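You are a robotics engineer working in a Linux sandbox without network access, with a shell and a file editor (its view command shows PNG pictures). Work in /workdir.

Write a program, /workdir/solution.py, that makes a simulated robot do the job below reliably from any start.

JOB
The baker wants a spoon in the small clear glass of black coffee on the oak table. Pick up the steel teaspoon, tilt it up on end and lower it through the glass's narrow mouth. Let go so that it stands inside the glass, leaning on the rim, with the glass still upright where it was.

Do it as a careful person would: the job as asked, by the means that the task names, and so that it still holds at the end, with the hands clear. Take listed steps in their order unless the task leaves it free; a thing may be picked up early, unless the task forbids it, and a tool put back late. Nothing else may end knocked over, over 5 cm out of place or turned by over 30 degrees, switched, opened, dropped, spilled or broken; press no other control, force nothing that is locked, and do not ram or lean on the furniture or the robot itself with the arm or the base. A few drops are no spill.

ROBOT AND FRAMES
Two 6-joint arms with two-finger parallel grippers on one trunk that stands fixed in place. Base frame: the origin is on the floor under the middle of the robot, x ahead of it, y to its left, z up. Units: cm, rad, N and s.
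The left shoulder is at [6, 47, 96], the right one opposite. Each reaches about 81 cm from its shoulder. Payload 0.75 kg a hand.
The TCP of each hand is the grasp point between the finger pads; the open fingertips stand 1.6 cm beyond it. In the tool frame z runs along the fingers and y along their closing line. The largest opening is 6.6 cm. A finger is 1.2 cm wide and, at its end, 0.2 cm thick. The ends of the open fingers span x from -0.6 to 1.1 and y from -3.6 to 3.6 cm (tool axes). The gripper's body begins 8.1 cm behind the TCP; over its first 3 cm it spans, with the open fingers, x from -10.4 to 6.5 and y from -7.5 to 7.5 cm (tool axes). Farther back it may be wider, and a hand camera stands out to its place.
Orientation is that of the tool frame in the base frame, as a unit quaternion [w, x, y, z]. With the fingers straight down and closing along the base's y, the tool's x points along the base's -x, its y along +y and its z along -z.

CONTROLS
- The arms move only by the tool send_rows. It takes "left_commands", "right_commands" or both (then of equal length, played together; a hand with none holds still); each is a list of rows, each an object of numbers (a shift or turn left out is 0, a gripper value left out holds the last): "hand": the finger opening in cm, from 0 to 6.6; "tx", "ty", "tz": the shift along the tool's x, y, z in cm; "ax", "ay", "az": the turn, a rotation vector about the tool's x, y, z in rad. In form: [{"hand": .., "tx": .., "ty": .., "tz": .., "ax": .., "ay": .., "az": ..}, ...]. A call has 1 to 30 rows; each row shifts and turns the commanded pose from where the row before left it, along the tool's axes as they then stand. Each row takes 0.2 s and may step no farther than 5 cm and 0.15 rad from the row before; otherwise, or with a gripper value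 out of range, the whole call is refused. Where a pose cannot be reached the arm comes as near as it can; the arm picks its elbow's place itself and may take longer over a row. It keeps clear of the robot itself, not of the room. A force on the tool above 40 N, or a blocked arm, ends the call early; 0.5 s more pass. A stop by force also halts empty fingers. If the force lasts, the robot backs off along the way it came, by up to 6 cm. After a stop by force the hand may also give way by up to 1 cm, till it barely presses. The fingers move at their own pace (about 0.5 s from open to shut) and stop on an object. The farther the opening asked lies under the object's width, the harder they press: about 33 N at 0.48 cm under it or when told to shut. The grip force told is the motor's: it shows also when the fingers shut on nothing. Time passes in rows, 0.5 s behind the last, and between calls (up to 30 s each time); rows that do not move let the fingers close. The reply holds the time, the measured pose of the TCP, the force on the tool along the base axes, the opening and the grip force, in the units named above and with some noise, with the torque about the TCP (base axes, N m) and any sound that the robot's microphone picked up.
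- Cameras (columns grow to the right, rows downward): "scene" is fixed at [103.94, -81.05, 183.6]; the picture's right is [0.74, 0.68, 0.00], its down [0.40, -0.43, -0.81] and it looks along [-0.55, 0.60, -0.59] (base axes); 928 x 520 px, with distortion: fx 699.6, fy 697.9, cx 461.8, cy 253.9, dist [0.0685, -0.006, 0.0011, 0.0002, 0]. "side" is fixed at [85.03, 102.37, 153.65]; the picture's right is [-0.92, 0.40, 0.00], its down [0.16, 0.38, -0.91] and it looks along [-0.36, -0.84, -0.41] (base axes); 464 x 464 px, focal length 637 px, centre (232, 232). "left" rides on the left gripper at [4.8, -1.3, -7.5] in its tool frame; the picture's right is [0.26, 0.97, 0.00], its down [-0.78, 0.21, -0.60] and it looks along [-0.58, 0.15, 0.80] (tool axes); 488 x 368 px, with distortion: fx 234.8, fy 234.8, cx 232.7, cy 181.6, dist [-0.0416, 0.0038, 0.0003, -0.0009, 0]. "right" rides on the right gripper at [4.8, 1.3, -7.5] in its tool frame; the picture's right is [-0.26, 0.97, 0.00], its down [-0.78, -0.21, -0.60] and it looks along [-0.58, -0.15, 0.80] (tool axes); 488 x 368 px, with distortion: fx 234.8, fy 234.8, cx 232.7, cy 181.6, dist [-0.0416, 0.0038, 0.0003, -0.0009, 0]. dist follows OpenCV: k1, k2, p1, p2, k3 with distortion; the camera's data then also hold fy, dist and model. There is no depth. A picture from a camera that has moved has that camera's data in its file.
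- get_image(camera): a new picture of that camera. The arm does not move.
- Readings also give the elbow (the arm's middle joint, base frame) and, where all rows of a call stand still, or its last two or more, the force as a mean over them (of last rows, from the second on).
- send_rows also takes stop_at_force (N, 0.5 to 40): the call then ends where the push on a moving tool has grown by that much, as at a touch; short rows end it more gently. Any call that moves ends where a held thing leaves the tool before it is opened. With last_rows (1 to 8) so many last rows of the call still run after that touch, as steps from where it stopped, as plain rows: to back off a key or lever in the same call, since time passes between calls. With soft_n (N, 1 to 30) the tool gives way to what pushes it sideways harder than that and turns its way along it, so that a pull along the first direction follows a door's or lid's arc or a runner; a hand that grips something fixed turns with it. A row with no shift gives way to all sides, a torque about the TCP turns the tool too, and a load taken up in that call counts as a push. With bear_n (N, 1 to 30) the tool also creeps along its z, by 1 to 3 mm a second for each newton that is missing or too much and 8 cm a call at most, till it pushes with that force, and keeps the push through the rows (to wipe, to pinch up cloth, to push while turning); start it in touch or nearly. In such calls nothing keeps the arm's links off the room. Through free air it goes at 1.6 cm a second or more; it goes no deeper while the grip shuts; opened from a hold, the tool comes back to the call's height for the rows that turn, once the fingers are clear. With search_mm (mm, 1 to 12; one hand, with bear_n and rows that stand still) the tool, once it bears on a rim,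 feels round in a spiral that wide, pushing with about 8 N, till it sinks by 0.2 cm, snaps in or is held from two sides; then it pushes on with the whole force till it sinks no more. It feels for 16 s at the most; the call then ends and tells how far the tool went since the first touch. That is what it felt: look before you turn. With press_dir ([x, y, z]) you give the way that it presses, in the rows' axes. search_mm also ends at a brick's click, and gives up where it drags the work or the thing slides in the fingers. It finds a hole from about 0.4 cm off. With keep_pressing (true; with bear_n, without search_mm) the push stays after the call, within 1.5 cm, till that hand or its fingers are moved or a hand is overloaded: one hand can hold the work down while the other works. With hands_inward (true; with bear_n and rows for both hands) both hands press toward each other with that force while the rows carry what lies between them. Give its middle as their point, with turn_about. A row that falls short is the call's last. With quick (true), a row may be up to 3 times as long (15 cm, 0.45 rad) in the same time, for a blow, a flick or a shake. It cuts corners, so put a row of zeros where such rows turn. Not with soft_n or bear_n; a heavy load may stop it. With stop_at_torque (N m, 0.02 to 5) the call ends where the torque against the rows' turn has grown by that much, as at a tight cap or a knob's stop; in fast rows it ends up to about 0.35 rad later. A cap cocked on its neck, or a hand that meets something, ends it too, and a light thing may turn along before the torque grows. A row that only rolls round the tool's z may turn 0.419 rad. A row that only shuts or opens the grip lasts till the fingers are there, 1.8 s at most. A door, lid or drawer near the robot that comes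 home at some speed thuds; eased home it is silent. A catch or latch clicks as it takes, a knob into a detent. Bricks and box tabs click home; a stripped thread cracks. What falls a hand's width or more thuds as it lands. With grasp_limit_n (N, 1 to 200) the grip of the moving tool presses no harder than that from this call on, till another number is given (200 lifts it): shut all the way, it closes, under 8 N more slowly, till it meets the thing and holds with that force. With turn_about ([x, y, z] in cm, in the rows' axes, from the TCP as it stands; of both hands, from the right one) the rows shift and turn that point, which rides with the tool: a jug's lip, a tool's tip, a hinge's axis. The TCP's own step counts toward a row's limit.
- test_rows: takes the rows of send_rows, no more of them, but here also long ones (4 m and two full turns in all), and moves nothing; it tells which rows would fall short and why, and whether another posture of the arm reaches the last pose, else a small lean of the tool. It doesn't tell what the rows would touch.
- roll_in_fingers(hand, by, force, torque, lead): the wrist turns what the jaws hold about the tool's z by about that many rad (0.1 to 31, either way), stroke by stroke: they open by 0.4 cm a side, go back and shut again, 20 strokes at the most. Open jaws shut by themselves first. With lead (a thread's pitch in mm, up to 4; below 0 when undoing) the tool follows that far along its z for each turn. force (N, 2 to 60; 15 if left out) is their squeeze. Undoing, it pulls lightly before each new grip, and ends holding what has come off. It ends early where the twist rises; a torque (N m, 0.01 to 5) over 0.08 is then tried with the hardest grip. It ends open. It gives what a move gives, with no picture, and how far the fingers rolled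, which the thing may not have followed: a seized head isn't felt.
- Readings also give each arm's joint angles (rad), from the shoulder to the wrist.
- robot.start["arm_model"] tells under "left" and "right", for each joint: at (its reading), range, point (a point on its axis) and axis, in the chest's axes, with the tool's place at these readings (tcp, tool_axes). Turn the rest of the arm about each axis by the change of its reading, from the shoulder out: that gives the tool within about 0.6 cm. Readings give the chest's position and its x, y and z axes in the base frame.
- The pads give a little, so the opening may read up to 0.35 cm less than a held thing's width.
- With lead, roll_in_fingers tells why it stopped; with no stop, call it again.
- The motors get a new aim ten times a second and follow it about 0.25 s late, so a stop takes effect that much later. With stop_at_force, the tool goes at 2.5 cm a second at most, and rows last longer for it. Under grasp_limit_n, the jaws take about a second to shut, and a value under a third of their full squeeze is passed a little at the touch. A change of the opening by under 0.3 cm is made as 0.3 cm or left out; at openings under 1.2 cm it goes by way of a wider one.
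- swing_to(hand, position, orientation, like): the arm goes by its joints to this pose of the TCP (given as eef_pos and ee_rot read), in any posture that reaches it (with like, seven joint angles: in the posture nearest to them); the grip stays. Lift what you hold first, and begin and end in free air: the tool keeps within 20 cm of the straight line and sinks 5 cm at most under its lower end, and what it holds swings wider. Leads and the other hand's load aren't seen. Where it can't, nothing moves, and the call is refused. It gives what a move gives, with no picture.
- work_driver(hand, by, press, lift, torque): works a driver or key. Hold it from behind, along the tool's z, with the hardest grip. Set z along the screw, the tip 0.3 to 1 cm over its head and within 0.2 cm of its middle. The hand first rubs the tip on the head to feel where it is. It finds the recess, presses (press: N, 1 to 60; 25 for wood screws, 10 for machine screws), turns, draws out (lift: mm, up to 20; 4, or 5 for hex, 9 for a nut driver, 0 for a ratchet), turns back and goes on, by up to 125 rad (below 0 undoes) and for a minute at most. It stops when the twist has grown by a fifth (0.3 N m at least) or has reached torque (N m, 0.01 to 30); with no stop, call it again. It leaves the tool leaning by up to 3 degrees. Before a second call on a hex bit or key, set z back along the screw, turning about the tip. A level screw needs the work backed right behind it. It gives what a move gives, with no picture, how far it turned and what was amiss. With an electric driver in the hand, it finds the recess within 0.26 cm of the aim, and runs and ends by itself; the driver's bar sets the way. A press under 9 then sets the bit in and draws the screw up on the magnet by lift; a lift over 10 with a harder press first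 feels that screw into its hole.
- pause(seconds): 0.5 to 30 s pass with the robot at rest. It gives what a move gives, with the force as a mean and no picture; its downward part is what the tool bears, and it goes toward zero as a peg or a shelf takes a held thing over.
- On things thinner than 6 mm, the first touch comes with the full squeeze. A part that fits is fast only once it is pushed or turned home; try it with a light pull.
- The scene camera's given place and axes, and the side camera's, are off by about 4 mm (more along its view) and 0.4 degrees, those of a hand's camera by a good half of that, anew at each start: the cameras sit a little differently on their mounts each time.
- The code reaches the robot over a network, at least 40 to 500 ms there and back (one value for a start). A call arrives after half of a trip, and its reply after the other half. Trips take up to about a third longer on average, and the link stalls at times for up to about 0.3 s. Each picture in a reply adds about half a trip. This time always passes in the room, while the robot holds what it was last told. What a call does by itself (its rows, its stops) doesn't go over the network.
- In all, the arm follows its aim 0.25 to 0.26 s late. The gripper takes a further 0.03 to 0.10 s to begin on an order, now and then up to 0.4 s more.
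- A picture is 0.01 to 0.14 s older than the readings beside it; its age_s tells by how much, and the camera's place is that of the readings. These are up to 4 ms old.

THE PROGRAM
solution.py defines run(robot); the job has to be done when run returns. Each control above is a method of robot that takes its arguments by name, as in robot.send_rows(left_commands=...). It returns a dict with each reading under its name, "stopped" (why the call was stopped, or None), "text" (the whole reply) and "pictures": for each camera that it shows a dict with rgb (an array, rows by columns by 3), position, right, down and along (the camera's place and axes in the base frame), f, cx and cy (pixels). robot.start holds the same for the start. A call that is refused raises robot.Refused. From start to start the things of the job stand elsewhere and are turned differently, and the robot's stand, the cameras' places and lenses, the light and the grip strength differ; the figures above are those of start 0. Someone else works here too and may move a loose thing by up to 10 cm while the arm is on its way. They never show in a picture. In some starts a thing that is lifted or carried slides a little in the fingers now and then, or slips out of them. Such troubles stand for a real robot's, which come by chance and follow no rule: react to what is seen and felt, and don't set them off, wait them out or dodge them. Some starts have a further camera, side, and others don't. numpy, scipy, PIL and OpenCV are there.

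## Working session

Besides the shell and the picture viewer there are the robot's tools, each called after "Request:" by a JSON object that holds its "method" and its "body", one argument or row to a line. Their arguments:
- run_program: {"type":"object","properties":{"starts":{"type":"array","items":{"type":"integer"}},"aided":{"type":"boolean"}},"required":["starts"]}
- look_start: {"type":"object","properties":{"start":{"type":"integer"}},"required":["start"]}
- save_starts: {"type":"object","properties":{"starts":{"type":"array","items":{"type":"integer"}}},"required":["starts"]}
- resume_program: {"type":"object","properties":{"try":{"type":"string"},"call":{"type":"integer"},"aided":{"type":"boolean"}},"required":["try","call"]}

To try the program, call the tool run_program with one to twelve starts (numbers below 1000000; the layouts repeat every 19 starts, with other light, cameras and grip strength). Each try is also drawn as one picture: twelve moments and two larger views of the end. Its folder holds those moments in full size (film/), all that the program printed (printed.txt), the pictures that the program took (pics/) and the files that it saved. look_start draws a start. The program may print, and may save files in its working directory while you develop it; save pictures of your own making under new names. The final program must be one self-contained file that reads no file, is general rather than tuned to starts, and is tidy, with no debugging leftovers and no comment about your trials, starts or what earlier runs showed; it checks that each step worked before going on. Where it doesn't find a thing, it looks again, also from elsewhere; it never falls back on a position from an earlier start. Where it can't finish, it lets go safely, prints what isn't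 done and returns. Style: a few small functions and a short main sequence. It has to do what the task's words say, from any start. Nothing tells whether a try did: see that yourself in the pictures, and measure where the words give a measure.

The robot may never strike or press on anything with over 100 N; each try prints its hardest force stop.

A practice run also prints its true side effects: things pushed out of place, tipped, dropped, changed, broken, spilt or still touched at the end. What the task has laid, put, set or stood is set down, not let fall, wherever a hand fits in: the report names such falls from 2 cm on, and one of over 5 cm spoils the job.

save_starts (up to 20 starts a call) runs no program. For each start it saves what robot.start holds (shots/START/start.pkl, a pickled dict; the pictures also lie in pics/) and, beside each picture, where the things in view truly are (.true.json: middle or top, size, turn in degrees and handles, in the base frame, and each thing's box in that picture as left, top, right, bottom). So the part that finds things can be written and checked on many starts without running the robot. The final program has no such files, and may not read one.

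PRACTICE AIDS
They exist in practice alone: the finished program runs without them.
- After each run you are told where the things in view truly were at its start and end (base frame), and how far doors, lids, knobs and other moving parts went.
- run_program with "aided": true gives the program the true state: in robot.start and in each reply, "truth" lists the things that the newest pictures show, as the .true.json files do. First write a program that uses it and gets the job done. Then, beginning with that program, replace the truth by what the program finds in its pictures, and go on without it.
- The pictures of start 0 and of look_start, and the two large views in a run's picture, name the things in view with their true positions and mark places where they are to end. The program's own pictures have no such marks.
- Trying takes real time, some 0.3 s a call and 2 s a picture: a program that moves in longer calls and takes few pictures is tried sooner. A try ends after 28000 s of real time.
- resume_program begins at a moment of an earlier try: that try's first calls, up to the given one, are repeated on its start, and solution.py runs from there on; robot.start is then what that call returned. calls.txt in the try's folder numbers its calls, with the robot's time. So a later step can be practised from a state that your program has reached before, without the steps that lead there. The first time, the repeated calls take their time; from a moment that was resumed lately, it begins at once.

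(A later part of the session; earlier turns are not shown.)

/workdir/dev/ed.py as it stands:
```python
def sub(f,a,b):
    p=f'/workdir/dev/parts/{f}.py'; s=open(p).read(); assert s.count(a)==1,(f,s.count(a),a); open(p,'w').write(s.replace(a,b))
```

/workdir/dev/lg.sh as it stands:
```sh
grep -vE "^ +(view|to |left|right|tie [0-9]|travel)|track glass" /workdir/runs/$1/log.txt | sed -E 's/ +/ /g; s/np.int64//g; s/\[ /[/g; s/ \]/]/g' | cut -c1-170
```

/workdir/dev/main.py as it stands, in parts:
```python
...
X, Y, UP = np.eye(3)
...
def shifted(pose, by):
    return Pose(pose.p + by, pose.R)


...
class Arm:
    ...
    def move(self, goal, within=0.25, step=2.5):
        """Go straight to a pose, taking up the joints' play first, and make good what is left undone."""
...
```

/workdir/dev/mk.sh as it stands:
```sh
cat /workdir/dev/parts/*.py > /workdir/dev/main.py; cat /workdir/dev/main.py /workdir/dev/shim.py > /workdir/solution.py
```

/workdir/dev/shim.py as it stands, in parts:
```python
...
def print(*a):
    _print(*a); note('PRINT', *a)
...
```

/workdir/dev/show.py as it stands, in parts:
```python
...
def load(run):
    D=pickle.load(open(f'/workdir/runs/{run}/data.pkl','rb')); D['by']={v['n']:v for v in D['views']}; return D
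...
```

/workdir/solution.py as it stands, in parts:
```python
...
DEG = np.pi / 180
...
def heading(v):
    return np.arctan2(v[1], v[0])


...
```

```bash
cd /workdir; grep -vE "tie [0-9]|track glass|view " runs/018_start61/log.txt | cut -c1-190 | sed -n 1,140p
```

```text
   TRUTH teaspoon [59.3, 17.2, 90.7] 23.0 0 [90.0, 91.4]
   TRUTH coffee glass [56.9, -4.9, 94.3] -86.0 0 [90.0, 98.5]
find glass [56.95 -5.51 90.  ] 0.0 1.0 0.5 11 [([56.0, -26.0], 0.08)]
   travel right [ 0.63  0.12  0.    1.28  0.17  1.14 -0.09]
      right 7.2 [ 44.99 -15.83 112.56] 6.6 [16.6, 12.2, 8.7] 
      to [ 44.95 -16.02 114.08]
      right 8.5 [ 45.17 -16.1  113.93] 6.6 [1.3, 2.3, -8.1] 
   tie failed 40 0
find spoon [59.28 16.6  90.  ] 23.77 1.0 0.29 14 [([63.0, -24.0], 0.05)]
straddle -2.8 [22  0  0  1]
   travel left [ 0.74  0.78  0.    0.47 -0.35  1.72  1.07]
      left 17.4 [ 52.79  13.56 103.01] 6.6 [8.3, -7.5, 6.6] 
  track spoon [ 0.14 -0.1  -0.01] [-3.53  0.    0.26] 1 0.61
      left 21.9 [ 52.5   13.   102.62] 4.0 [-17.1, 16.9, -8.0] 
      to [55.82 14.89 95.4 ]
      left 23.7 [55.79 15.16 96.41] 4.0 [15.1, -11.6, 7.1] 
      to [55.82 14.89 95.4 ]
      left 25.0 [55.98 15.05 94.6 ] 4.0 [-9.4, 7.9, 2.2] 
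      to [55.82 14.89 95.4 ]
      left 26.2 [55.6  14.92 94.79] 4.0 [1.3, 0.8, -6.7] 
      to [55.82 14.89 95.4 ]
      left 27.6 [55.88 14.81 95.18] 4.0 [9.9, -8.9, -3.5] 
  track spoon [0.09 0.03 0.  ] [-1.18 -0.    0.17] 1 0.66
      left 32.4 [56.08 14.78 96.06] 2.0 [27.3, -23.8, 4.9] 
      to [56.83 15.34 92.9 ]
      left 34.1 [56.8  15.28 93.27] 2.0 [5.0, -4.7, 7.1] 
      to [56.83 15.34 92.9 ]
      left 35.4 [56.91 15.56 92.55] 2.0 [4.9, -5.3, 4.8] 
      to [56.83 15.34 92.9 ]
      left 36.6 [56.72 15.3  92.48] 2.0 [28.7, -23.6, 2.9] 
      to [56.83 15.34 92.9 ]
      left 37.9 [56.76 15.17 93.25] 2.0 [28.0, -21.9, 3.6] 
      to [56.83 15.34 92.2 ]
      left 39.2 [56.8  15.31 92.31] 2.0 [2.4, -1.9, 1.2] 
      left 41.1 [56.88 15.35 91.87] 2.0 [15.3, -14.3, 15.1] 
down [ 0.05  0.01 -0.02] [ 0.34 -0.67 -0.43]
      left 42.3 [56.94 15.35 91.9 ] 0.64 [11.3, -9.1, 10.8] 
pinched 0.64
      to [ 56.59  15.63 104.19]
      left 44.4 [ 56.38  15.68 102.5 ] 0.64 [-1.7, 2.6, -9.9] 
      to [ 56.59  15.63 104.19]
      left 45.6 [ 56.51  15.58 104.56] 0.64 [-0.7, 1.8, -9.5] 
   TRUTH teaspoon [59.2, 17.3, 103.6] 24.0 12 [102.0, 105.2]
   TRUTH teaspoon [59.2, 17.2, 103.7] 24.0 12 [102.0, 105.3]
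   travel left [0.72 0.67 0.   0.61 0.41 0.67 2.68]
      left 53.9 [ 54.16  -3.02 120.25] 0.64 [-2.6, 3.0, 0.7] 
      to [ 55.26  -3.6  117.72]
      left 55.4 [ 55.15  -3.68 117.83] 0.64 [-25.0, 19.8, -14.1] 
   TRUTH teaspoon [56.3, -4.0, 115.4] -25.0 94 [108.4, 122.5]
   TRUTH teaspoon [56.3, -4.0, 115.5] -26.0 94 [108.4, 122.5]
      to [ 56.43  -4.61 111.84]
      left 60.2 [ 56.73  -4.41 111.51] 0.64 [-12.0, 7.2, -2.2] 
      to [ 56.43  -4.61 111.84]
      left 61.7 [ 56.58  -4.74 111.59] 0.64 [17.7, -13.6, 2.9] 
      to [ 56.43  -4.61 111.84]
      TEXT stops so far: 1, the hardest at 40 N | stopped in row 2 (left hand): the force on the tool passed its limit at 40 N (the readings are from after the stop); the commanded pose is n
      left 63.2 [ 56.42  -4.7  111.58] 0.64 [-22.6, 19.0, -11.1] stopped in row 2 (left hand): the force on the tool passed its limit at 40 N (the readings are from after the stop); the comm
PRINT Setback: the left arm was stopped: stopped in row 2 (left hand): the force on the tool passed its limit at 40 N (the readings are from after the stop); the commanded pose is now the me
   TRUTH teaspoon [57.4, -4.8, 109.1] 88.0 89 [102.1, 116.1]
   travel left [0.72 0.67 0.   0.62 0.41 0.67 2.68]
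      TEXT stops so far: 1, the hardest at 40 N
      left 69.1 [ 55.88  -4.05 115.24] 0.64 [6.5, -5.0, -5.7] 
      to [ 55.26  -3.58 117.72]
      TEXT stops so far: 1, the hardest at 40 N
      left 70.5 [ 54.92  -3.44 118.77] 0.64 [25.2, -20.4, 10.5] 
      to [ 55.26  -3.58 117.72]
      TEXT stops so far: 1, the hardest at 40 N
      left 72.0 [ 55.09  -3.47 118.  ] 0.64 [-3.7, 2.1, 2.2] 
   TRUTH teaspoon [56.2, -3.8, 115.6] -25.0 94 [108.5, 122.7]
   TRUTH teaspoon [56.3, -3.8, 115.6] -25.0 94 [108.5, 122.6]
   TRUTH teaspoon [56.3, -3.8, 115.5] -25.0 94 [108.5, 122.6]
      to [ 56.43  -4.61 111.84]
      TEXT stops so far: 1, the hardest at 40 N
      left 76.8 [ 56.71  -4.67 111.58] 0.64 [-27.3, 23.1, -11.9] 
      to [ 56.43  -4.61 111.84]
      TEXT stops so far: 2, the hardest at 40 N | stopped in row 2 (left hand): the force on the tool passed its limit at 40 N (the readings are from after the stop); the commanded pose is n
      left 78.4 [ 56.45  -4.74 111.27] 0.64 [-25.4, 20.8, -11.1] stopped in row 2 (left hand): the force on the tool passed its limit at 40 N (the readings are from after the stop); the comm
PRINT Setback: the left arm was stopped: stopped in row 2 (left hand): the force on the tool passed its limit at 40 N (the readings are from after the stop); the commanded pose is now the me
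   TRUTH teaspoon [57.4, -4.8, 108.8] 100.0 88 [101.8, 115.8]
   travel left [0.72 0.67 0.   0.62 0.41 0.67 2.68]
      TEXT stops so far: 3, the hardest at 40 N | stopped in row 8 (left hand): the force on the tool passed its limit at 40 N (the readings are from after the stop); the commanded pose is n
      left 83.2 [ 56.4   -4.46 111.69] 0.64 [-15.4, 12.2, -6.0] stopped in row 8 (left hand): the force on the tool passed its limit at 40 N (the readings are from after the stop); the comma
PRINT Setback: the left arm was stopped: stopped in row 8 (left hand): the force on the tool passed its limit at 40 N (the readings are from after the stop); the commanded pose is now the me
   TRUTH teaspoon [57.4, -4.6, 109.2] 84.0 89 [102.2, 116.2]
   travel left [0.72 0.67 0.   0.62 0.41 0.67 2.68]
      TEXT stops so far: 3, the hardest at 40 N
      left 89.0 [ 55.76  -3.96 115.36] 0.64 [29.7, -23.6, 11.0] 
      to [ 55.25  -3.58 117.72]
      TEXT stops so far: 3, the hardest at 40 N
      left 90.9 [ 55.56  -3.86 116.19] 0.64 [-6.6, 4.8, -10.2] 
      to [ 55.25  -3.58 117.72]
      TEXT stops so far: 3, the hardest at 40 N
      left 92.2 [ 55.53  -3.62 116.82] 0.64 [29.4, -23.8, 12.2] 
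   TRUTH teaspoon [56.7, -3.9, 114.5] -20.0 93 [107.4, 121.5]
      to [ 56.42  -4.63 111.84]
      TEXT stops so far: 3, the hardest at 40 N
      left 96.8 [ 56.26  -4.48 112.82] 0.64 [-18.1, 13.4, -6.7] 
      to [ 56.42  -4.63 111.84]
      TEXT stops so far: 3, the hardest at 40 N
      left 98.1 [ 56.59  -4.53 111.4 ] 0.64 [7.6, -4.1, 7.6] 
      to [ 56.42  -4.63 111.84]
      TEXT stops so far: 3, the hardest at 40 N
      left 99.3 [ 56.29  -4.78 111.94] 0.64 [-27.1, 21.9, -11.5] 
   TRUTH teaspoon [57.3, -4.9, 109.5] 78.0 89 [102.4, 116.5]
load 0.49 grip by [0.42 0.12 0.52] tip by [0.47 0.16 0.52] [-2.2   0.02 -0.43]
      to [ 56.41  -4.62 110.04]
      TEXT stops so far: 3, the hardest at 40 N
      left 105.0 [ 56.67  -4.75 109.37] 0.64 [29.0, -22.7, 5.3] 
      to [ 56.41  -4.62 110.04]
      TEXT stops so far: 3, the hardest at 40 N
      left 106.2 [ 56.42  -4.51 110.  ] 0.64 [29.1, -22.3, 5.6] 
   TRUTH teaspoon [57.0, -4.8, 107.0] 86.0 89 [100.0, 114.0]
load 0.55 grip by [ 0.07  0.1  -0.18] tip by [ 0.12  0.18 -0.18] [-3.26 -0.2  -0.59]
entry [ 56.42  -4.61 100.84] tip z 91.0 room 1.58
      to [ 56.42  -4.61 106.84]
      TEXT stops so far: 3, the hardest at 40 N
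      left 112.5 [ 56.25  -4.52 106.86] 0.64 [26.2, -20.5, 1.7] 
      to [ 56.42  -4.61 103.84]
      TEXT stops so far: 3, the hardest at 40 N
      left 114.6 [ 56.55  -4.66 104.82] 0.64 [4.9, -4.8, 6.6] 
      to [ 56.42  -4.61 103.84]
      TEXT stops so far: 3, the hardest at 40 N
      left 115.9 [ 56.42  -4.61 103.85] 0.64 [4.2, -2.2, 6.3] 
      to [ 56.42  -4.61 101.84]
      TEXT stops so far: 3, the hardest at 40 N
      left 117.3 [ 56.46  -4.62 101.89] 0.64 [4.0, -3.4, 4.8] 
      to [ 56.42  -4.61 100.84]
      TEXT stops so far: 3, the hardest at 40 N
      left 118.6 [ 56.37  -4.6  100.88] 0.64 [5.0, -3.4, 4.7] 
   TRUTH teaspoon [57.0, -5.0, 98.1] 76.0 90 [91.1, 105.1]
   TRUTH teaspoon [57.0, -5.0, 98.1] 80.0 90 [91.1, 105.1]
      TEXT stops so far: 3, the hardest at 40 N
      left 122.3 [ 56.3   -4.61 100.69] 4.04 [0.6, -0.6, 0.8] 
      to [ 56.3   -4.61 111.  ]
      TEXT stops so far: 3, the hardest at 40 N
      left 124.7 [ 56.26  -4.58 110.98] 4.04 [-7.2, 6.0, -9.3] 
      TEXT stops so far: 3, the hardest at 40 N
      left 126.0 [ 56.29  -4.55 111.18] 6.6 [9.2, -6.9, -0.9] 
   travel left [-0.86 -0.22  0.    1.46  0.    1.93 -0.86]
      TEXT stops so far: 3, the hardest at 40 N
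```

```bash
cd /workdir; grep -vE "tie [0-9]|track glass|view " runs/018_start59/log.txt | cut -c1-190 | grep -B22 -A6 "did not get"
```

```text
down [0.1  0.04 0.49] [ 0.33 -0.22  0.23]
      left 91.4 [57.03 15.28 92.38] 0.6 [14.4, -10.9, 10.5] 
pinched 0.6
      to [ 56.65  15.58 104.65]
      left 93.5 [ 55.74  15.03 103.62] 0.6 [17.9, -14.2, 1.2] 
      to [ 56.65  15.58 104.65]
      left 94.6 [ 56.63  15.5  105.5 ] 0.6 [-3.1, 1.4, -6.3] 
   TRUTH teaspoon [60.4, 16.1, 104.2] 20.0 16 [102.3, 106.0]
   travel left [0.61 0.6  0.   0.7  0.39 0.71 2.45]
      left 102.0 [ 57.26   3.73 116.88] 0.6 [21.9, -16.5, 7.8] 
      to [ 58.19   4.51 117.83]
      left 103.3 [ 57.92   4.59 118.16] 0.6 [-22.6, 13.9, -11.1] 
   TRUTH teaspoon [60.4, 4.0, 115.8] 36.0 87 [108.7, 122.9]
   TRUTH teaspoon [60.5, 4.0, 115.8] 36.0 87 [108.7, 122.9]
      to [ 59.5    3.59 111.93]
      left 107.6 [ 60.07   3.86 112.17] 0.6 [-25.3, 15.5, -9.5] 
      to [ 59.5    3.59 111.93]
      left 108.7 [ 59.57   3.56 110.73] 0.57 [29.2, -18.7, 7.1] 
      to [ 59.5    3.59 111.93]
      left 109.8 [ 59.25   3.47 111.85] 0.57 [6.5, -3.9, -4.6] 
      to [ 59.5    3.59 111.93]
      left 110.8 [ 59.41   3.68 113.49] 0.57 [-21.2, 13.9, -10.5] 
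PRINT Setback: the left hand did not get where it was sent.
   TRUTH teaspoon [61.8, 3.2, 111.1] 67.0 85 [104.0, 118.2]
   travel left [0.61 0.6  0.   0.7  0.39 0.71 2.45]
      left 115.9 [ 58.78   4.25 115.48] 0.16 [28.2, -18.5, 10.4] 
      to [ 58.18   4.51 117.83]
      left 117.2 [ 57.86   4.32 117.92] 0.16 [12.9, -7.5, 0.1] 
   TRUTH teaspoon [60.3, 3.5, 115.7] 121.0 90 [108.6, 122.8]
```

```bash
cd /workdir; python - <<'E'
import sys; sys.path.insert(0,'dev')
from ed import sub
sub('5_job',"arm.move(shifted(entry, height * UP))\n","arm.move(shifted(entry, height * UP), 0.45)\n")
sub('5_job',"arm.move(shifted(entry, height * UP), 0.35, 1.2)","arm.move(shifted(entry, height * UP), 0.4, 1.2)")
sub('3_moving',"def move(self, goal, within=0.25, step=2.5):","def move(self, goal, within, step=2.5):")
sub('3_moving','''            if self.reply["stopped"]:
''','''            if self.reply["stopped"]:
                self.lag = np.zeros(7)
''')
E
sh dev/mk.sh; grep -n "\.move(" dev/main.py
```

```text
518:            self.move(self.forward(q), 1.0)
522:        self.move(self.forward(self.raised(self.q, CLEAR)), 1.0)
745:            arm.move(hover(goal, height), 0.15 + 0.1 * height)
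746:        arm.move(hover(goal, 0.3), 0.4)
774:        self.arm.move(shifted(self.pinch, UP), 0.5, 1.2)
806:            arm.move(shifted(entry, height * UP), 0.45)
824:            arm.move(shifted(entry, height * UP), 0.4, 1.2)
843:            arm.move(shifted(arm.pose, (21 - above[2]) * UP), 1.0)
```

Request:
{"method": "run_program", "body": {
  "starts": [61,64,65,66,67,68,69,70,71,72,73,74],
  "aided": true
}}

```text
start 61: the program ran to its end; ended at 105 s after 59 calls; force stops 0; side effects: none; picture: runs/019_start61/film.png
truly, at the start (base frame, cm): teaspoon middle [59.3, 17.2, 90.7], turned 23.0 degrees; coffee glass middle [56.9, -4.9, 94.3], turned -86.0 degrees
truly, at the end (base frame, cm): teaspoon middle [58.1, -5.8, 96.4], turned 146.0 degrees; coffee glass middle [56.9, -4.9, 94.3], turned -86.0 degrees
truly, parts that move: probe thermometer button slides from 0 (shut) to 4 (open) mm: -0 at the start, -0 to -0 on the way, -0 at the end
The spoon stands in the glass.

start 64: the program ran to its end; ended at 117 s after 71 calls; force stops 0; side effects: none; picture: runs/019_start64/film.png
truly, at the start (base frame, cm): teaspoon middle [62.4, 20.2, 90.7], turned -59.0 degrees; coffee glass middle [56.4, -0.1, 94.3], turned 40.0 degrees
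truly, at the end (base frame, cm): teaspoon middle [57.5, -0.9, 96.4], turned 151.0 degrees; coffee glass middle [56.2, -0.2, 94.3], turned 42.0 degrees
truly, parts that move: probe thermometer button slides from 0 (shut) to 4 (open) mm: -0 at the start, -0 to -0 on the way, -0 at the end
The spoon stands in the glass.

start 65: the program ran to its end; ended at 152 s after 83 calls; force stops 0; side effects: none; picture: runs/019_start65/film.png
truly, at the start (base frame, cm): teaspoon middle [57.6, 12.7, 90.7], turned 134.0 degrees; coffee glass middle [44.9, 0.5, 94.3], turned 106.0 degrees
truly, at the end (base frame, cm): teaspoon middle [44.7, -1.0, 96.4], turned 89.0 degrees; coffee glass middle [44.9, 0.5, 94.3], turned 106.0 degrees
truly, parts that move: probe thermometer button slides from 0 (shut) to 4 (open) mm: -0 at the start, -0 to -0 on the way, -0 at the end
The spoon stands in the glass.

start 66: the program ran to its end; ended at 111 s after 77 calls; force stops 0; side effects: none; picture: runs/019_start66/film.png
truly, at the start (base frame, cm): teaspoon middle [61.6, 15.1, 90.7], turned -31.0 degrees; coffee glass middle [54.0, 2.8, 94.3], turned 12.0 degrees
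truly, at the end (base frame, cm): teaspoon middle [55.4, 2.3, 96.4], turned 159.0 degrees; coffee glass middle [54.0, 2.8, 94.3], turned 12.0 degrees
truly, parts that move: probe thermometer button slides from 0 (shut) to 4 (open) mm: -0 at the start, -0 to -0 on the way, -0 at the end
Setback: the spoon is not where it was.
The spoon stands in the glass.

start 67: the program ran to its end; ended at 163 s after 108 calls; force stops 0; side effects: none; picture: runs/019_start67/film.png
truly, at the start (base frame, cm): teaspoon middle [55.7, 19.7, 90.7], turned 85.0 degrees; coffee glass middle [57.1, 0.4, 94.3], turned -124.0 degrees
truly, at the end (base frame, cm): teaspoon middle [57.7, -0.9, 96.4], turned 118.0 degrees; coffee glass middle [57.1, 0.4, 94.3], turned -124.0 degrees
truly, parts that move: probe thermometer button slides from 0 (shut) to 4 (open) mm: -0 at the start, -0 to -0 on the way, -0 at the end
Setback: the spoon is not where it was.
The spoon stands in the glass.

start 68: the program ran to its end; ended at 127 s after 87 calls; force stops 0; side effects: none; picture: runs/019_start68/film.png
truly, at the start (base frame, cm): teaspoon middle [55.7, 23.2, 90.7], turned -37.0 degrees; coffee glass middle [57.5, 4.2, 94.3], turned -107.0 degrees
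truly, at the end (base frame, cm): teaspoon middle [58.9, 3.8, 96.4], turned 161.0 degrees; coffee glass middle [57.5, 4.2, 94.3], turned -107.0 degrees
truly, parts that move: probe thermometer button slides from 0 (shut) to 4 (open) mm: -0 at the start, -0 to -0 on the way, -0 at the end
Setback: the spoon is not where it was.
Setback: the spoon slipped out of the fingers.
The spoon stands in the glass.

start 69: the program ran to its end; ended at 301 s after 212 calls; force stops 0; side effects: none; picture: runs/019_start69/film.png
truly, at the start (base frame, cm): teaspoon middle [59.6, 16.5, 90.7], turned -146.0 degrees; coffee glass middle [49.9, -0.9, 94.3], turned 15.0 degrees
truly, at the end (base frame, cm): teaspoon middle [51.3, -1.1, 96.4], turned 163.0 degrees; coffee glass middle [49.9, -0.9, 94.3], turned 15.0 degrees
truly, parts that move: probe thermometer button slides from 0 (shut) to 4 (open) mm: -0 at the start, -0 to -0 on the way, -0 at the end
The spoon stands in the glass.

start 70: the program ran to its end; ended at 138 s after 89 calls; force stops 0; side effects: none; picture: runs/019_start70/film.png
truly, at the start (base frame, cm): teaspoon middle [59.3, 21.0, 90.7], turned 161.0 degrees; coffee glass middle [49.4, 6.5, 94.3], turned 128.0 degrees
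truly, at the end (base frame, cm): teaspoon middle [50.8, 6.5, 96.4], turned -179.0 degrees; coffee glass middle [49.4, 6.5, 94.3], turned 129.0 degrees
truly, parts that move: probe thermometer button slides from 0 (shut) to 4 (open) mm: -0 at the start, -0 to -0 on the way, -0 at the end
The spoon stands in the glass.

start 71: the program ran to its end; ended at 200 s after 120 calls; force stops 0; side effects: none; picture: runs/019_start71/film.png
truly, at the start (base frame, cm): teaspoon middle [50.2, 9.9, 90.7], turned -141.0 degrees; coffee glass middle [55.1, -6.0, 94.3], turned -153.0 degrees
truly, at the end (base frame, cm): teaspoon middle [55.4, -4.6, 96.4], turned -107.0 degrees; coffee glass middle [55.1, -6.0, 94.3], turned -153.0 degrees
truly, parts that move: probe thermometer button slides from 0 (shut) to 4 (open) mm: -0 at the start, -0 to -0 on the way, -0 at the end
Setback: the spoon is not where it was.
The spoon stands in the glass.

start 72: the program ran to its end; ended at 97 s after 56 calls; force stops 0; side effects: none; picture: runs/019_start72/film.png
truly, at the start (base frame, cm): teaspoon middle [62.8, 20.2, 90.7], turned -47.0 degrees; coffee glass middle [47.3, 4.2, 94.3], turned 159.0 degrees
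truly, at the end (base frame, cm): teaspoon middle [48.7, 3.7, 96.4], turned 166.0 degrees; coffee glass middle [47.3, 4.2, 94.3], turned 159.0 degrees
truly, parts that move: probe thermometer button slides from 0 (shut) to 4 (open) mm: -0 at the start, -0 to -0 on the way, -0 at the end
The spoon stands in the glass.

start 73: the program ran to its end; ended at 87 s after 55 calls; force stops 0; side effects: none; picture: runs/019_start73/film.png
truly, at the start (base frame, cm): teaspoon middle [47.6, 20.2, 90.7], turned -32.0 degrees; coffee glass middle [62.3, 6.2, 94.3], turned 160.0 degrees
truly, at the end (base frame, cm): teaspoon middle [63.7, 5.7, 96.4], turned 167.0 degrees; coffee glass middle [62.3, 6.2, 94.3], turned 160.0 degrees
truly, parts that move: probe thermometer button slides from 0 (shut) to 4 (open) mm: -0 at the start, -0 to -0 on the way, -0 at the end
The spoon stands in the glass.

start 74: the program ran to its end; ended at 158 s after 85 calls; force stops 0; side effects: none; picture: runs/019_start74/film.png
truly, at the start (base frame, cm): teaspoon middle [59.0, 23.2, 90.7], turned 110.0 degrees; coffee glass middle [56.5, -1.2, 94.3], turned -131.0 degrees
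truly, at the end (base frame, cm): teaspoon middle [56.8, -2.6, 96.4], turned 112.0 degrees; coffee glass middle [56.5, -1.2, 94.3], turned -131.0 degrees
truly, parts that move: probe thermometer button slides from 0 (shut) to 4 (open) mm: -0 at the start, -0 to -0 on the way, -0 at the end
The spoon stands in the glass.
```

```bash
cd /workdir; sh dev/lg.sh 019_start69; echo; sh dev/lg.sh 019_start64 | tail -22
```

```text
 TRUTH teaspoon [59.6, 16.5, 90.7] -146.0 0 [90.0, 91.4]
 TRUTH coffee glass [49.9, -0.9, 94.3] 15.0 0 [90.0, 98.5]
find glass [50.99 -1.22 90.] 0.0 1.0 0.25 2 [([59.0, 15.0], 0.03)]
find glass [50.91 -1.31 90.] 0.0 1.0 0.48 7 [([59.0, 15.0], 0.01)]
 tie failed 40 0
find spoon [60.57 16.2 90.] -146.68 1.0 0.24 14 [([77.0, -8.0], 0.04)]
find spoon [60.51 16.21 90.] -146.73 0.99 0.42 22 [([68.0, 21.0], 0.08)]
slide to [58.7 15.41 91.91] [4.4 -30.04 -61.13]
straddle 1.0 [-15. 10. 0. 1.]
 track spoon [0.05 -0.02 -0.] [1.65 -0. 0.18] 1 0.55
 track spoon [-0. -0.01 -0.] [-1.44 0. -0.18] 1 0.59
down [0.08 0.1 0.26] [-0.19 0.3 0.17]
 TRUTH teaspoon [58.2, 17.6, 90.7] -97.0 13 [89.7, 91.8]
find spoon [59.32 17.34 90.] -95.08 1.0 0.29 16 [([49.0, 16.0], 0.07)]
slide to [59.76 16.66 91.91] [-0.78 -6.15 -31.48]
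straddle 1.0 [15. 10. 0. 1.]
 track spoon [-0.36 -0.05 0.07] [-18.24 0. -1.97] 1 0.45
 track spoon [-0.01 -0.49 -0.02] [-1.87 0. -0.3] 1 0.48
down [-0.02 -0.12 0.32] [-0.3 -0.38 0.15]
 TRUTH teaspoon [58.5, 17.8, 90.7] -100.0 0 [90.0, 91.4]
find spoon [59.55 17.47 90.] -100.97 1.0 0.25 16 [([55.0, 6.0], 0.02)]
find spoon [59.44 17.46 90.01] -100.88 0.98 0.49 22 [([58.0, -26.0], 0.02)]
slide to [59.91 16.77 91.91] [-0.78 -6.15 -31.48]
straddle 1.0 [15. 10. 0. 1.]
 track spoon [-0.05 0.16 0.02] [-3.03 -0. 0.34] 1 0.38
 track spoon [0.04 -0.28 -0.02] [0.34 -0. 1.7] 1 0.31
down [-0.14 0.03 0.21] [-0.39 0.19 -0.37]
 TRUTH teaspoon [58.8, 17.9, 90.7] -102.0 13 [89.7, 91.8]
find spoon [59.9 17.73 90.01] -100.95 0.99 0.28 14 [([56.0, 1.0], 0.0)]
slide to [60.32 17.02 91.91] [6.74 -14.54 -32.63]
straddle 1.0 [5. 15. 0. 1.]
 track spoon [-0.35 -0.16 0.06] [-14.49 -0. -1.88] 1 0.5
 track spoon [-0.02 -0.13 -0.] [-4.85 0. -0.62] 1 0.61
down [-0.04 -0.02 0.35] [-0.65 -0.31 0.42]
 TRUTH teaspoon [59.3, 18.2, 90.7] -100.0 13 [89.7, 91.8]
find spoon [60.4 17.99 90.01] -98.85 0.99 0.29 16 [([54.0, 3.0], 0.0)]
slide to [60.82 17.29 91.91] [6.74 -14.54 -32.63]
straddle 1.0 [5. 15. 0. 1.]
 track spoon [-0.35 -0.06 0.06] [-14.39 -0. -1.73] 1 0.54
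 track spoon [0.02 -0.15 -0.02] [-3.93 -0. -0.94] 1 0.57
down [-0.03 0.09 0.34] [-0.15 -0.14 0.1]
 TRUTH teaspoon [60.0, 18.4, 90.7] -101.0 13 [89.7, 91.8]
find spoon [61.45 18. 91.3] -101.66 -0.84 0.27 17 [([84.0, 15.0], 0.09)]
slide to [60.3 20.42 91.79] [11.46 -7.73 -31.21]
straddle -2.8 [0. 15. 0. 1.]
 track spoon [-0.41 -0.76 0.07] [9.43 -0. -7.93] 1 0.26
 track spoon [-0.03 -0.64 -0.09] [-10.45 -0. -2.1] 1 0.24
down [-0.2 0.17 0.22] [-0.26 0.06 0.02]
 TRUTH teaspoon [59.3, 19.6, 90.7] -92.0 18 [89.6, 91.9]
find spoon [60.52 19.4 89.99] -93.06 0.98 0.36 14 [([59.0, 10.0], 0.08)]
straddle -2.8 [22 0 9 1]
 track spoon [-0. -0.03 0.] [-5.4 -0. -1.26] 1 0.34
 track spoon [0.06 -0.13 0.01] [6.77 0. 1.07] 1 0.35
down [-0.01 -0.09 0.12] [0.07 -0.81 0.05]
pinched 0.66
 TRUTH teaspoon [59.5, 19.2, 104.1] -84.0 14 [102.6, 105.5]
 TRUTH teaspoon [48.8, -0.4, 115.1] -155.0 85 [107.9, 122.2]
 TRUTH teaspoon [48.7, -0.4, 115.1] -156.0 85 [107.9, 122.2]
 TRUTH teaspoon [50.4, -1.9, 108.9] -152.0 82 [101.8, 116.1]
 TRUTH teaspoon [50.5, -1.9, 108.9] -152.0 82 [101.8, 116.1]
load 0.59 grip by [0.37 0.15 -0.26] tip by [-0.58 -1.44 -0.03] [-10.82 -1.07 10.69]
 TRUTH teaspoon [50.3, -1.3, 109.0] 143.0 83 [102.0, 116.1]
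 TRUTH teaspoon [50.3, -1.3, 109.1] 143.0 83 [102.0, 116.1]
load 0.54 grip by [-0.44 -0.34 0.11] tip by [-1.05 -1.54 -0.04] [-4.99 0.97 7.79]
 TRUTH teaspoon [50.5, -1.2, 107.3] 168.0 82 [100.2, 114.3]
 TRUTH teaspoon [50.5, -1.2, 107.2] 168.0 82 [100.2, 114.3]
load 0.54 grip by [0.01 0.04 -0.15] tip by [-0.64 -1.15 -0.22] [-6.24 0.51 7.78]
entry [50.84 -1.23 100.96] tip z 91.0 room 1.51
 TRUTH teaspoon [50.6, -0.8, 97.8] 168.0 82 [90.7, 104.8]
 TRUTH teaspoon [51.3, -1.1, 96.4] 163.0 61 [90.0, 102.9]
streak 0.98
PRINT The spoon stands in the glass.

straddle -2.8 [22 0 0 1]
 track spoon [0.08 -0.03 -0.] [-0.12 0. -0.28] 1 0.52
 track spoon [-0.03 -0.1 0.] [-4.44 0. -1.18] 1 0.48
down [0. -0.04 -0.22] [-0.16 -0.77 -0.24]
pinched 0.68
 TRUTH teaspoon [62.2, 20.3, 104.1] -61.0 13 [102.1, 106.1]
 TRUTH teaspoon [55.1, -0.3, 114.9] 178.0 86 [107.8, 122.0]
 TRUTH teaspoon [56.9, -0.6, 108.7] 147.0 81 [101.7, 115.7]
load 0.62 grip by [0.26 0.16 -0.84] tip by [0.99 0.73 -0.85] [54.33 -0.01 -4.56]
 TRUTH teaspoon [56.3, -0.8, 110.1] -175.0 83 [103.0, 117.2]
load 0.58 grip by [0.23 0.12 0.86] tip by [-0.13 -0.13 0.93] [52.62 -0.32 3.73]
 TRUTH teaspoon [56.5, -1.0, 109.1] 129.0 82 [102.0, 116.1]
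load 0.57 grip by [0.18 -0.02 -0.16] tip by [-0.48 -0.22 -0.08] [4.78 -2.9 2.98]
 TRUTH teaspoon [56.4, -1.0, 107.3] 119.0 83 [100.2, 114.4]
 TRUTH teaspoon [56.4, -1.0, 107.4] 119.0 83 [100.3, 114.5]
load 0.57 grip by [0.23 0.27 -0.46] tip by [-0.2 0.16 -0.43] [44.84 -1.24 3.28]
entry [56.18 -1.03 100.72] tip z 91.0 room 1.27
 TRUTH teaspoon [55.9, -1.5, 98.5] 130.0 82 [91.5, 105.6]
 TRUTH coffee glass [56.2, -0.2, 94.3] 42.0 0 [90.0, 98.5]
 TRUTH teaspoon [57.5, -0.9, 96.4] 151.0 61 [90.0, 102.9]
streak 0.86
PRINT The spoon stands in the glass.
```

```bash
cd /workdir; grep -vE "tie [0-9]|track glass" runs/019_start69/log.txt | cut -c1-190 | sed -n 48,135p
```

```text
      left 46.4 [58.93 15.32 91.78] 0.66 [-7.0, 5.3, 4.7] 
      left 49.4 [59.17 15.75 91.43] 0.59 [24.2, -9.1, 12.7] 
      left 50.4 [59.21 15.78 91.47] 1.91 [19.4, -5.5, 11.8] 
      to [ 58.89  15.93 104.12]
      left 52.3 [ 58.84  14.94 100.64] 2.01 [-0.6, 0.3, -7.5] 
      to [ 58.89  15.93 104.12]
      left 53.5 [ 58.63  15.62 104.46] 2.01 [25.0, -12.0, 6.5] 
      left 54.7 [ 58.63  15.63 104.54] 6.6 [25.8, -12.7, 7.7] 
   TRUTH teaspoon [58.2, 17.6, 90.7] -97.0 13 [89.7, 91.8]
   view left 17
   view scene 18
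find spoon [59.32 17.34 90.  ] -95.08 1.0 0.29 16 [([49.0, 16.0], 0.07)]
slide to [59.76 16.66 91.91] [ -0.78  -6.15 -31.48]
straddle 1.0 [15. 10.  0.  1.]
   travel left [ 0.44  0.71  0.    0.59  0.16  1.64 -1.16]
      left 60.8 [ 56.75  19.7  106.57] 6.6 [-20.0, 11.4, -10.1] 
      to [ 57.32  19.48 104.44]
      left 61.8 [ 57.18  19.54 104.53] 6.6 [-24.1, 11.6, -9.0] 
   view scene 19
   view right 20
   view left 21
  track spoon [-0.36 -0.05  0.07] [-18.24   0.    -1.97] 1 0.45
      left 66.1 [ 57.2   19.3  104.15] 3.99 [-12.7, 6.0, -3.7] 
      to [58.66 16.95 95.39]
      left 67.7 [58.73 17.73 95.08] 3.99 [4.3, -1.2, 5.9] 
      to [58.66 16.95 95.39]
      left 68.7 [58.58 16.91 95.36] 3.99 [-24.8, 13.1, -5.9] 
   view scene 22
   view right 23
   view left 24
  track spoon [-0.01 -0.49 -0.02] [-1.87  0.   -0.3 ] 1 0.48
      left 72.3 [58.61 16.68 95.51] 2.01 [-16.5, 8.2, -2.2] 
      to [59.04 15.73 92.89]
      left 73.5 [59.   16.13 92.75] 2.01 [4.0, -2.6, 5.4] 
      to [59.04 15.73 92.89]
      left 74.5 [58.98 15.66 92.81] 2.01 [-24.6, 14.3, -5.0] 
      to [59.04 15.73 92.19]
      left 75.7 [58.99 15.59 92.23] 2.01 [-8.3, 4.3, 1.3] 
      left 77.3 [59.01 15.6  92.21] 2.05 [-7.2, 2.5, 5.6] 
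down [-0.02 -0.12  0.32] [-0.3  -0.38  0.15]
      left 78.3 [59.01 15.66 92.1 ] 0.66 [-0.3, 0.3, 6.4] 
      left 80.3 [59.56 16.2  91.96] 0.66 [17.9, -9.8, 9.7] 
      left 81.3 [59.64 16.3  91.95] 1.98 [18.0, -11.5, 8.8] 
      to [ 59.39  16.43 104.06]
      left 83.3 [ 60.17  16.34 101.41] 1.95 [1.7, 0.0, -5.8] 
      to [ 59.39  16.43 104.06]
      left 84.7 [ 59.32  15.88 104.53] 1.95 [24.3, -11.7, 6.4] 
      left 86.1 [ 59.3   15.85 104.54] 6.57 [22.9, -11.6, 5.8] 
   TRUTH teaspoon [58.5, 17.8, 90.7] -100.0 0 [90.0, 91.4]
   view left 25
   view scene 26
find spoon [59.55 17.47 90.  ] -100.97 1.0 0.25 16 [([55.0, 6.0], 0.02)]
   travel left [0.47 0.34 0.   1.07 0.08 1.52 0.01]
      left 92.0 [ 50.59  22.44 109.74] 6.57 [19.9, -9.7, 7.7] 
      to [ 50.65  23.07 108.67]
      left 93.0 [ 50.45  23.   108.65] 6.57 [19.2, -11.9, 8.0] 
   view left 27
   view scene 28
find spoon [59.44 17.46 90.01] -100.88 0.98 0.49 22 [([58.0, -26.0], 0.02)]
slide to [59.91 16.77 91.91] [ -0.78  -6.15 -31.48]
straddle 1.0 [15. 10.  0.  1.]
   travel left [ 0.43  0.72  0.    0.56  0.17  1.65 -1.25]
      left 100.9 [ 57.6   20.75 105.55] 6.57 [-25.6, 11.4, -11.6] 
      to [ 57.76  19.76 104.44]
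      left 101.9 [ 57.78  19.84 104.38] 6.57 [-24.8, 12.3, -10.5] 
   view scene 29
   view right 30
   view left 31
  track spoon [-0.05  0.16  0.02] [-3.03 -0.    0.34] 1 0.38
      left 106.1 [ 57.69  19.61 104.35] 3.96 [-25.5, 12.5, -10.8] 
      to [58.87 17.32 95.39]
      left 107.7 [58.68 18.17 95.48] 3.96 [3.8, -0.8, 5.6] 
      to [58.87 17.32 95.39]
      left 108.8 [59.05 17.18 95.27] 3.96 [-19.4, 8.7, -3.7] 
   view scene 32
   view right 33
   view left 34
  track spoon [ 0.04 -0.28 -0.02] [ 0.34 -0.    1.7 ] 1 0.31
      left 112.4 [59.19 17.07 95.16] 1.95 [-7.7, 4.6, 0.4] 
      to [59.24 16.28 92.89]
      left 113.4 [59.21 16.41 92.83] 1.95 [4.6, -0.8, 5.6] 
      to [59.24 16.28 92.19]
      left 114.4 [59.13 16.31 92.18] 1.95 [5.0, -1.1, 6.6] 
      left 116.0 [59.1  16.31 92.1 ] 1.91 [-19.1, 11.3, -2.8] 
down [-0.14  0.03  0.21] [-0.39  0.19 -0.37]
      left 117.0 [58.98 16.29 91.99] 0.66 [-10.6, 6.6, 1.8] 
      left 118.8 [59.85 16.39 91.83] 0.59 [19.7, -9.9, 10.1] 
      left 119.8 [60.06 16.59 91.85] 1.95 [15.8, -6.4, 6.6] 
```

```bash
cd /workdir; cat > dev/t27.py <<'E'
import glob,re,numpy as np
F=lambda l:[float(x) for x in re.findall(r'-?\d+\.?\d*',l)]
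rows=[]
for p in sorted(glob.glob('/workdir/runs/0*/log.txt')):
    run=p.split('/')[3]
    if int(run[:3])<13: continue
    yaw=None; req=None; down=False
    for l in open(p):
        if 'TRUTH teaspoon' in l:
            v=F(l)
            if req and down: rows.append((abs(req[5]),run,'req %.0f got %.0f'%(-req[5],(v[3]-yaw+180)%360-180),'lost %.0f'%(np.sign(-req[5])*((-req[5]-(v[3]-yaw)+180)%360-180)),hold,'tilt',v[4],'down z',dz,'move %.1f'%np.hypot(v[0]-pos[0],v[1]-pos[1]))); req=None
            yaw=v[3]; pos=v[:2]
        if l.startswith('slide to'): req=F(l); down=False
        if l.startswith('straddle'): hold=F(l)
        if l.startswith('down'): down=True; dz=F(l)[2]
        if l.startswith('pinched') or 'Setback' in l: req=None
for r in sorted(rows): print(*r[1:])
E
python dev/t27.py
```

```text
019_start71 req -0 got 0 lost 0 [1.0, 0.0, 10.0, 0.0, 1.0] tilt 18.0 down z -0.08 move 8.8
017_start47 req -7 got -2 lost 5 [1.0, 30.0, -15.0, 0.0, 1.0] tilt 0.0 down z 0.02 move 4.5
013_start20 req -30 got -19 lost 11 [1.0, 0.0, -10.0, 0.0, 1.0] tilt 18.0 down z 0.28 move 1.4
015_start37 req -30 got -28 lost 2 [1.0, 0.0, -10.0, 0.0, -1.0] tilt 13.0 down z 0.2 move 1.1
018_start56 req -30 got -21 lost 9 [1.0, 0.0, -10.0, 0.0, -1.0] tilt 5.0 down z 0.11 move 1.4
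015_start36 req -30 got -16 lost 14 [1.0, 0.0, -5.0, 0.0, 1.0] tilt 18.0 down z 0.04 move 0.2
016_start41 req 30 got 21 lost 9 [1.0, 0.0, 5.0, 0.0, 1.0] tilt 13.0 down z 0.21 move 0.2
013_start13 req 30 got 26 lost 4 [1.0, -10.0, -5.0, 0.0, 1.0] tilt 13.0 down z -0.07 move 2.9
017_start46 req -31 got -26 lost 5 [1.0, -15.0, 10.0, 0.0, 1.0] tilt 13.0 down z 0.1 move 4.0
019_start69 req 31 got 9 lost 22 [-2.8, 0.0, 15.0, 0.0, 1.0] tilt 18.0 down z 0.22 move 1.4
013_start12 req 31 got 6 lost 25 [1.0, 15.0, 10.0, 0.0, 1.0] tilt 13.0 down z 0.69 move 0.6
017_start31 req 31 got 19 lost 12 [1.0, 15.0, 10.0, 0.0, 1.0] tilt 13.0 down z 0.33 move 0.3
019_start69 req 31 got -2 lost 33 [1.0, 15.0, 10.0, 0.0, 1.0] tilt 13.0 down z 0.21 move 0.3
019_start69 req 31 got -3 lost 34 [1.0, 15.0, 10.0, 0.0, 1.0] tilt 0.0 down z 0.32 move 0.4
013_start12 req 32 got 27 lost 5 [1.0, 5.0, 15.0, 0.0, -1.0] tilt 13.0 down z 0.8 move 1.7
017_start31 req 33 got 5 lost 28 [1.0, 5.0, 15.0, 0.0, 1.0] tilt 13.0 down z 0.44 move 0.4
019_start69 req 33 got -1 lost 34 [1.0, 5.0, 15.0, 0.0, 1.0] tilt 13.0 down z 0.34 move 0.7
019_start69 req 33 got 2 lost 31 [1.0, 5.0, 15.0, 0.0, 1.0] tilt 13.0 down z 0.35 move 0.6
015_start31 req 33 got 13 lost 20 [1.0, 10.0, 15.0, 0.0, 1.0] tilt 13.0 down z 0.44 move 0.2
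015_start29 req -60 got -41 lost 19 [1.0, -5.0, -5.0, 0.0, -1.0] tilt 18.0 down z 0.38 move 0.4
015_start36 req -60 got -44 lost 16 [1.0, 0.0, 0.0, 0.0, 1.0] tilt 18.0 down z 0.02 move 0.3
017_start41 req 60 got 53 lost 7 [1.0, 0.0, 0.0, 0.0, 1.0] tilt 13.0 down z -0.04 move 1.5
013_start1 req -60 got -45 lost 15 [1.0, 0.0, -10.0, 0.0, 1.0] tilt 18.0 down z 0.09 move 0.1
018_start58 req -60 got -53 lost 7 [1.0, 0.0, -10.0, 0.0, 1.0] tilt 18.0 down z -0.07 move 0.5
017_start48 req -61 got -47 lost 14 [1.0, 0.0, -15.0, 0.0, -1.0] tilt 18.0 down z 0.09 move 1.5
016_start31 req 61 got 54 lost 7 [1.0, -15.0, 10.0, 0.0, 1.0] tilt 0.0 down z 0.29 move 1.9
017_start31 req 61 got 47 lost 14 [1.0, -15.0, 10.0, 0.0, 1.0] tilt 13.0 down z -0.04 move 1.6
019_start69 req 61 got 49 lost 12 [1.0, -15.0, 10.0, 0.0, 1.0] tilt 13.0 down z 0.26 move 1.8
013_start12 req 61 got 49 lost 12 [1.0, -5.0, 15.0, 0.0, 1.0] tilt 0.0 down z 0.84 move 1.5
016_start39 req -62 got -47 lost 15 [1.0, 0.0, -20.0, 0.0, 1.0] tilt 18.0 down z -0.19 move 1.5
019_start67 req -62 got -51 lost 11 [1.0, 0.0, -20.0, 0.0, 1.0] tilt 18.0 down z 0.39 move 1.5
019_start71 req 62 got 57 lost 5 [1.0, 0.0, 20.0, 0.0, 1.0] tilt 13.0 down z 0.67 move 6.1
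016_start38 req -63 got -50 lost 13 [1.0, 10.0, -25.0, 0.0, 1.0] tilt 18.0 down z 0.44 move 2.8
018_start57 req -63 got -48 lost 15 [1.0, 10.0, -25.0, 0.0, 1.0] tilt 18.0 down z 0.34 move 1.8
017_start38 req -63 got -49 lost 14 [1.0, 5.0, -30.0, 0.0, 1.0] tilt 18.0 down z 0.49 move 2.8
017_start38 req -63 got 0 lost 63 [1.0, 5.0, -30.0, 0.0, 1.0] tilt 18.0 down z 0.47 move 0.3
017_start52 req 90 got 90 lost -0 [1.0, 0.0, 10.0, 0.0, -1.0] tilt 155.0 down z 0.58 move 8.4
018_start52 req 90 got 87 lost 3 [1.0, 0.0, 10.0, 0.0, -1.0] tilt 176.0 down z 0.57 move 8.2
017_start50 req 90 got 83 lost 7 [1.0, -5.0, 30.0, 0.0, -1.0] tilt 13.0 down z 0.09 move 4.0
016_start41 req 90 got 82 lost 8 [1.0, -5.0, 0.0, 0.0, 1.0] tilt 13.0 down z 0.26 move 1.6
018_start55 req -90 got -81 lost 9 [1.0, 0.0, 0.0, 0.0, 1.0] tilt 18.0 down z 0.71 move 0.4
019_start74 req -90 got -81 lost 9 [1.0, -5.0, -5.0, 0.0, 1.0] tilt 18.0 down z 0.21 move 0.6
015_start31 req 90 got 57 lost 33 [1.0, -5.0, 15.0, 0.0, 1.0] tilt 13.0 down z 0.52 move 0.6
013_start17 req -90 got -81 lost 9 [1.0, -10.0, -15.0, 0.0, 1.0] tilt 18.0 down z 0.26 move 1.9
015_start33 req 91 got 91 lost -0 [1.0, -10.0, 5.0, 0.0, -1.0] tilt 176.0 down z 0.18 move 7.4
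013_start2 req -119 got -119 lost -0 [1.0, -30.0, -15.0, 0.0, 1.0] tilt 13.0 down z -0.26 move 12.4
018_start60 req -120 got -109 lost 11 [1.0, -10.0, 0.0, 0.0, -1.0] tilt 18.0 down z -0.01 move 1.2
019_start70 req 120 got 110 lost 10 [1.0, -10.0, 5.0, 0.0, -1.0] tilt 13.0 down z 0.13 move 0.8
015_start32 req -120 got -103 lost 17 [1.0, -15.0, 10.0, 0.0, 1.0] tilt 18.0 down z 0.13 move 0.3
018_start41 req -120 got -107 lost 13 [1.0, -10.0, 0.0, 0.0, -1.0] tilt 18.0 down z 0.3 move 0.9
016_start40 req -121 got -106 lost 15 [1.0, -20.0, -10.0, 0.0, 1.0] tilt 18.0 down z 0.14 move 3.4
018_start59 req -121 got -105 lost 16 [1.0, -20.0, -10.0, 0.0, 1.0] tilt 18.0 down z 0.72 move 3.4
013_start21 req -121 got -108 lost 13 [1.0, -15.0, -5.0, 0.0, 1.0] tilt 18.0 down z -0.12 move 0.9
013_start8 req 147 got 12 lost 135 [1.0, -25.0, 15.0, 0.0, 1.0] tilt 13.0 down z 0.45 move 0.6
017_start51 req 147 got 137 lost 10 [1.0, -25.0, 15.0, 0.0, -1.0] tilt 13.0 down z -0.35 move 3.2
015_start27 req -149 got -139 lost 10 [1.0, -25.0, -10.0, 0.0, -1.0] tilt 18.0 down z -0.23 move 3.9
013_start8 req 150 got 146 lost 4 [1.0, -20.0, 5.0, 0.0, -1.0] tilt 13.0 down z 0.09 move 0.6
014_start8 req -151 got -137 lost 14 [1.0, -15.0, 0.0, 0.0, 1.0] tilt 0.0 down z 0.21 move 1.1
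019_start65 req -151 got -138 lost 13 [1.0, -15.0, 0.0, 0.0, 1.0] tilt 18.0 down z 0.15 move 0.5
013_start22 req -153 got -137 lost 16 [1.0, -25.0, 5.0, 0.0, 1.0] tilt 18.0 down z 0.14 move 0.5
```

```bash
cd /workdir; python - <<'E'
import sys; sys.path[:0]=['/workdir','/workdir/dev']
from solution import *
import show
D=show.load('019_start69')
for n in (21,24,25,31,34,35):
    R=D['by'][n]['arms']['left'][0][1]; print(n,heading(R[:,1])/DEG-90,R[:,2])
E
python dev/show.py 3 1.0 019_start69 21 24 25 31 34 35
```

```text
21 -96.31167943057571 [ 0.13 -0.29 -0.95]
24 -96.66248538256167 [ 0.13 -0.28 -0.95]
25 -64.438680464328 [ 0.34 -0.44 -0.83]
31 -100.41928246476141 [ 0.14 -0.3  -0.94]
34 -100.09439498565338 [ 0.11 -0.28 -0.95]
35 -69.67416306676864 [ 0.32 -0.46 -0.83]
```

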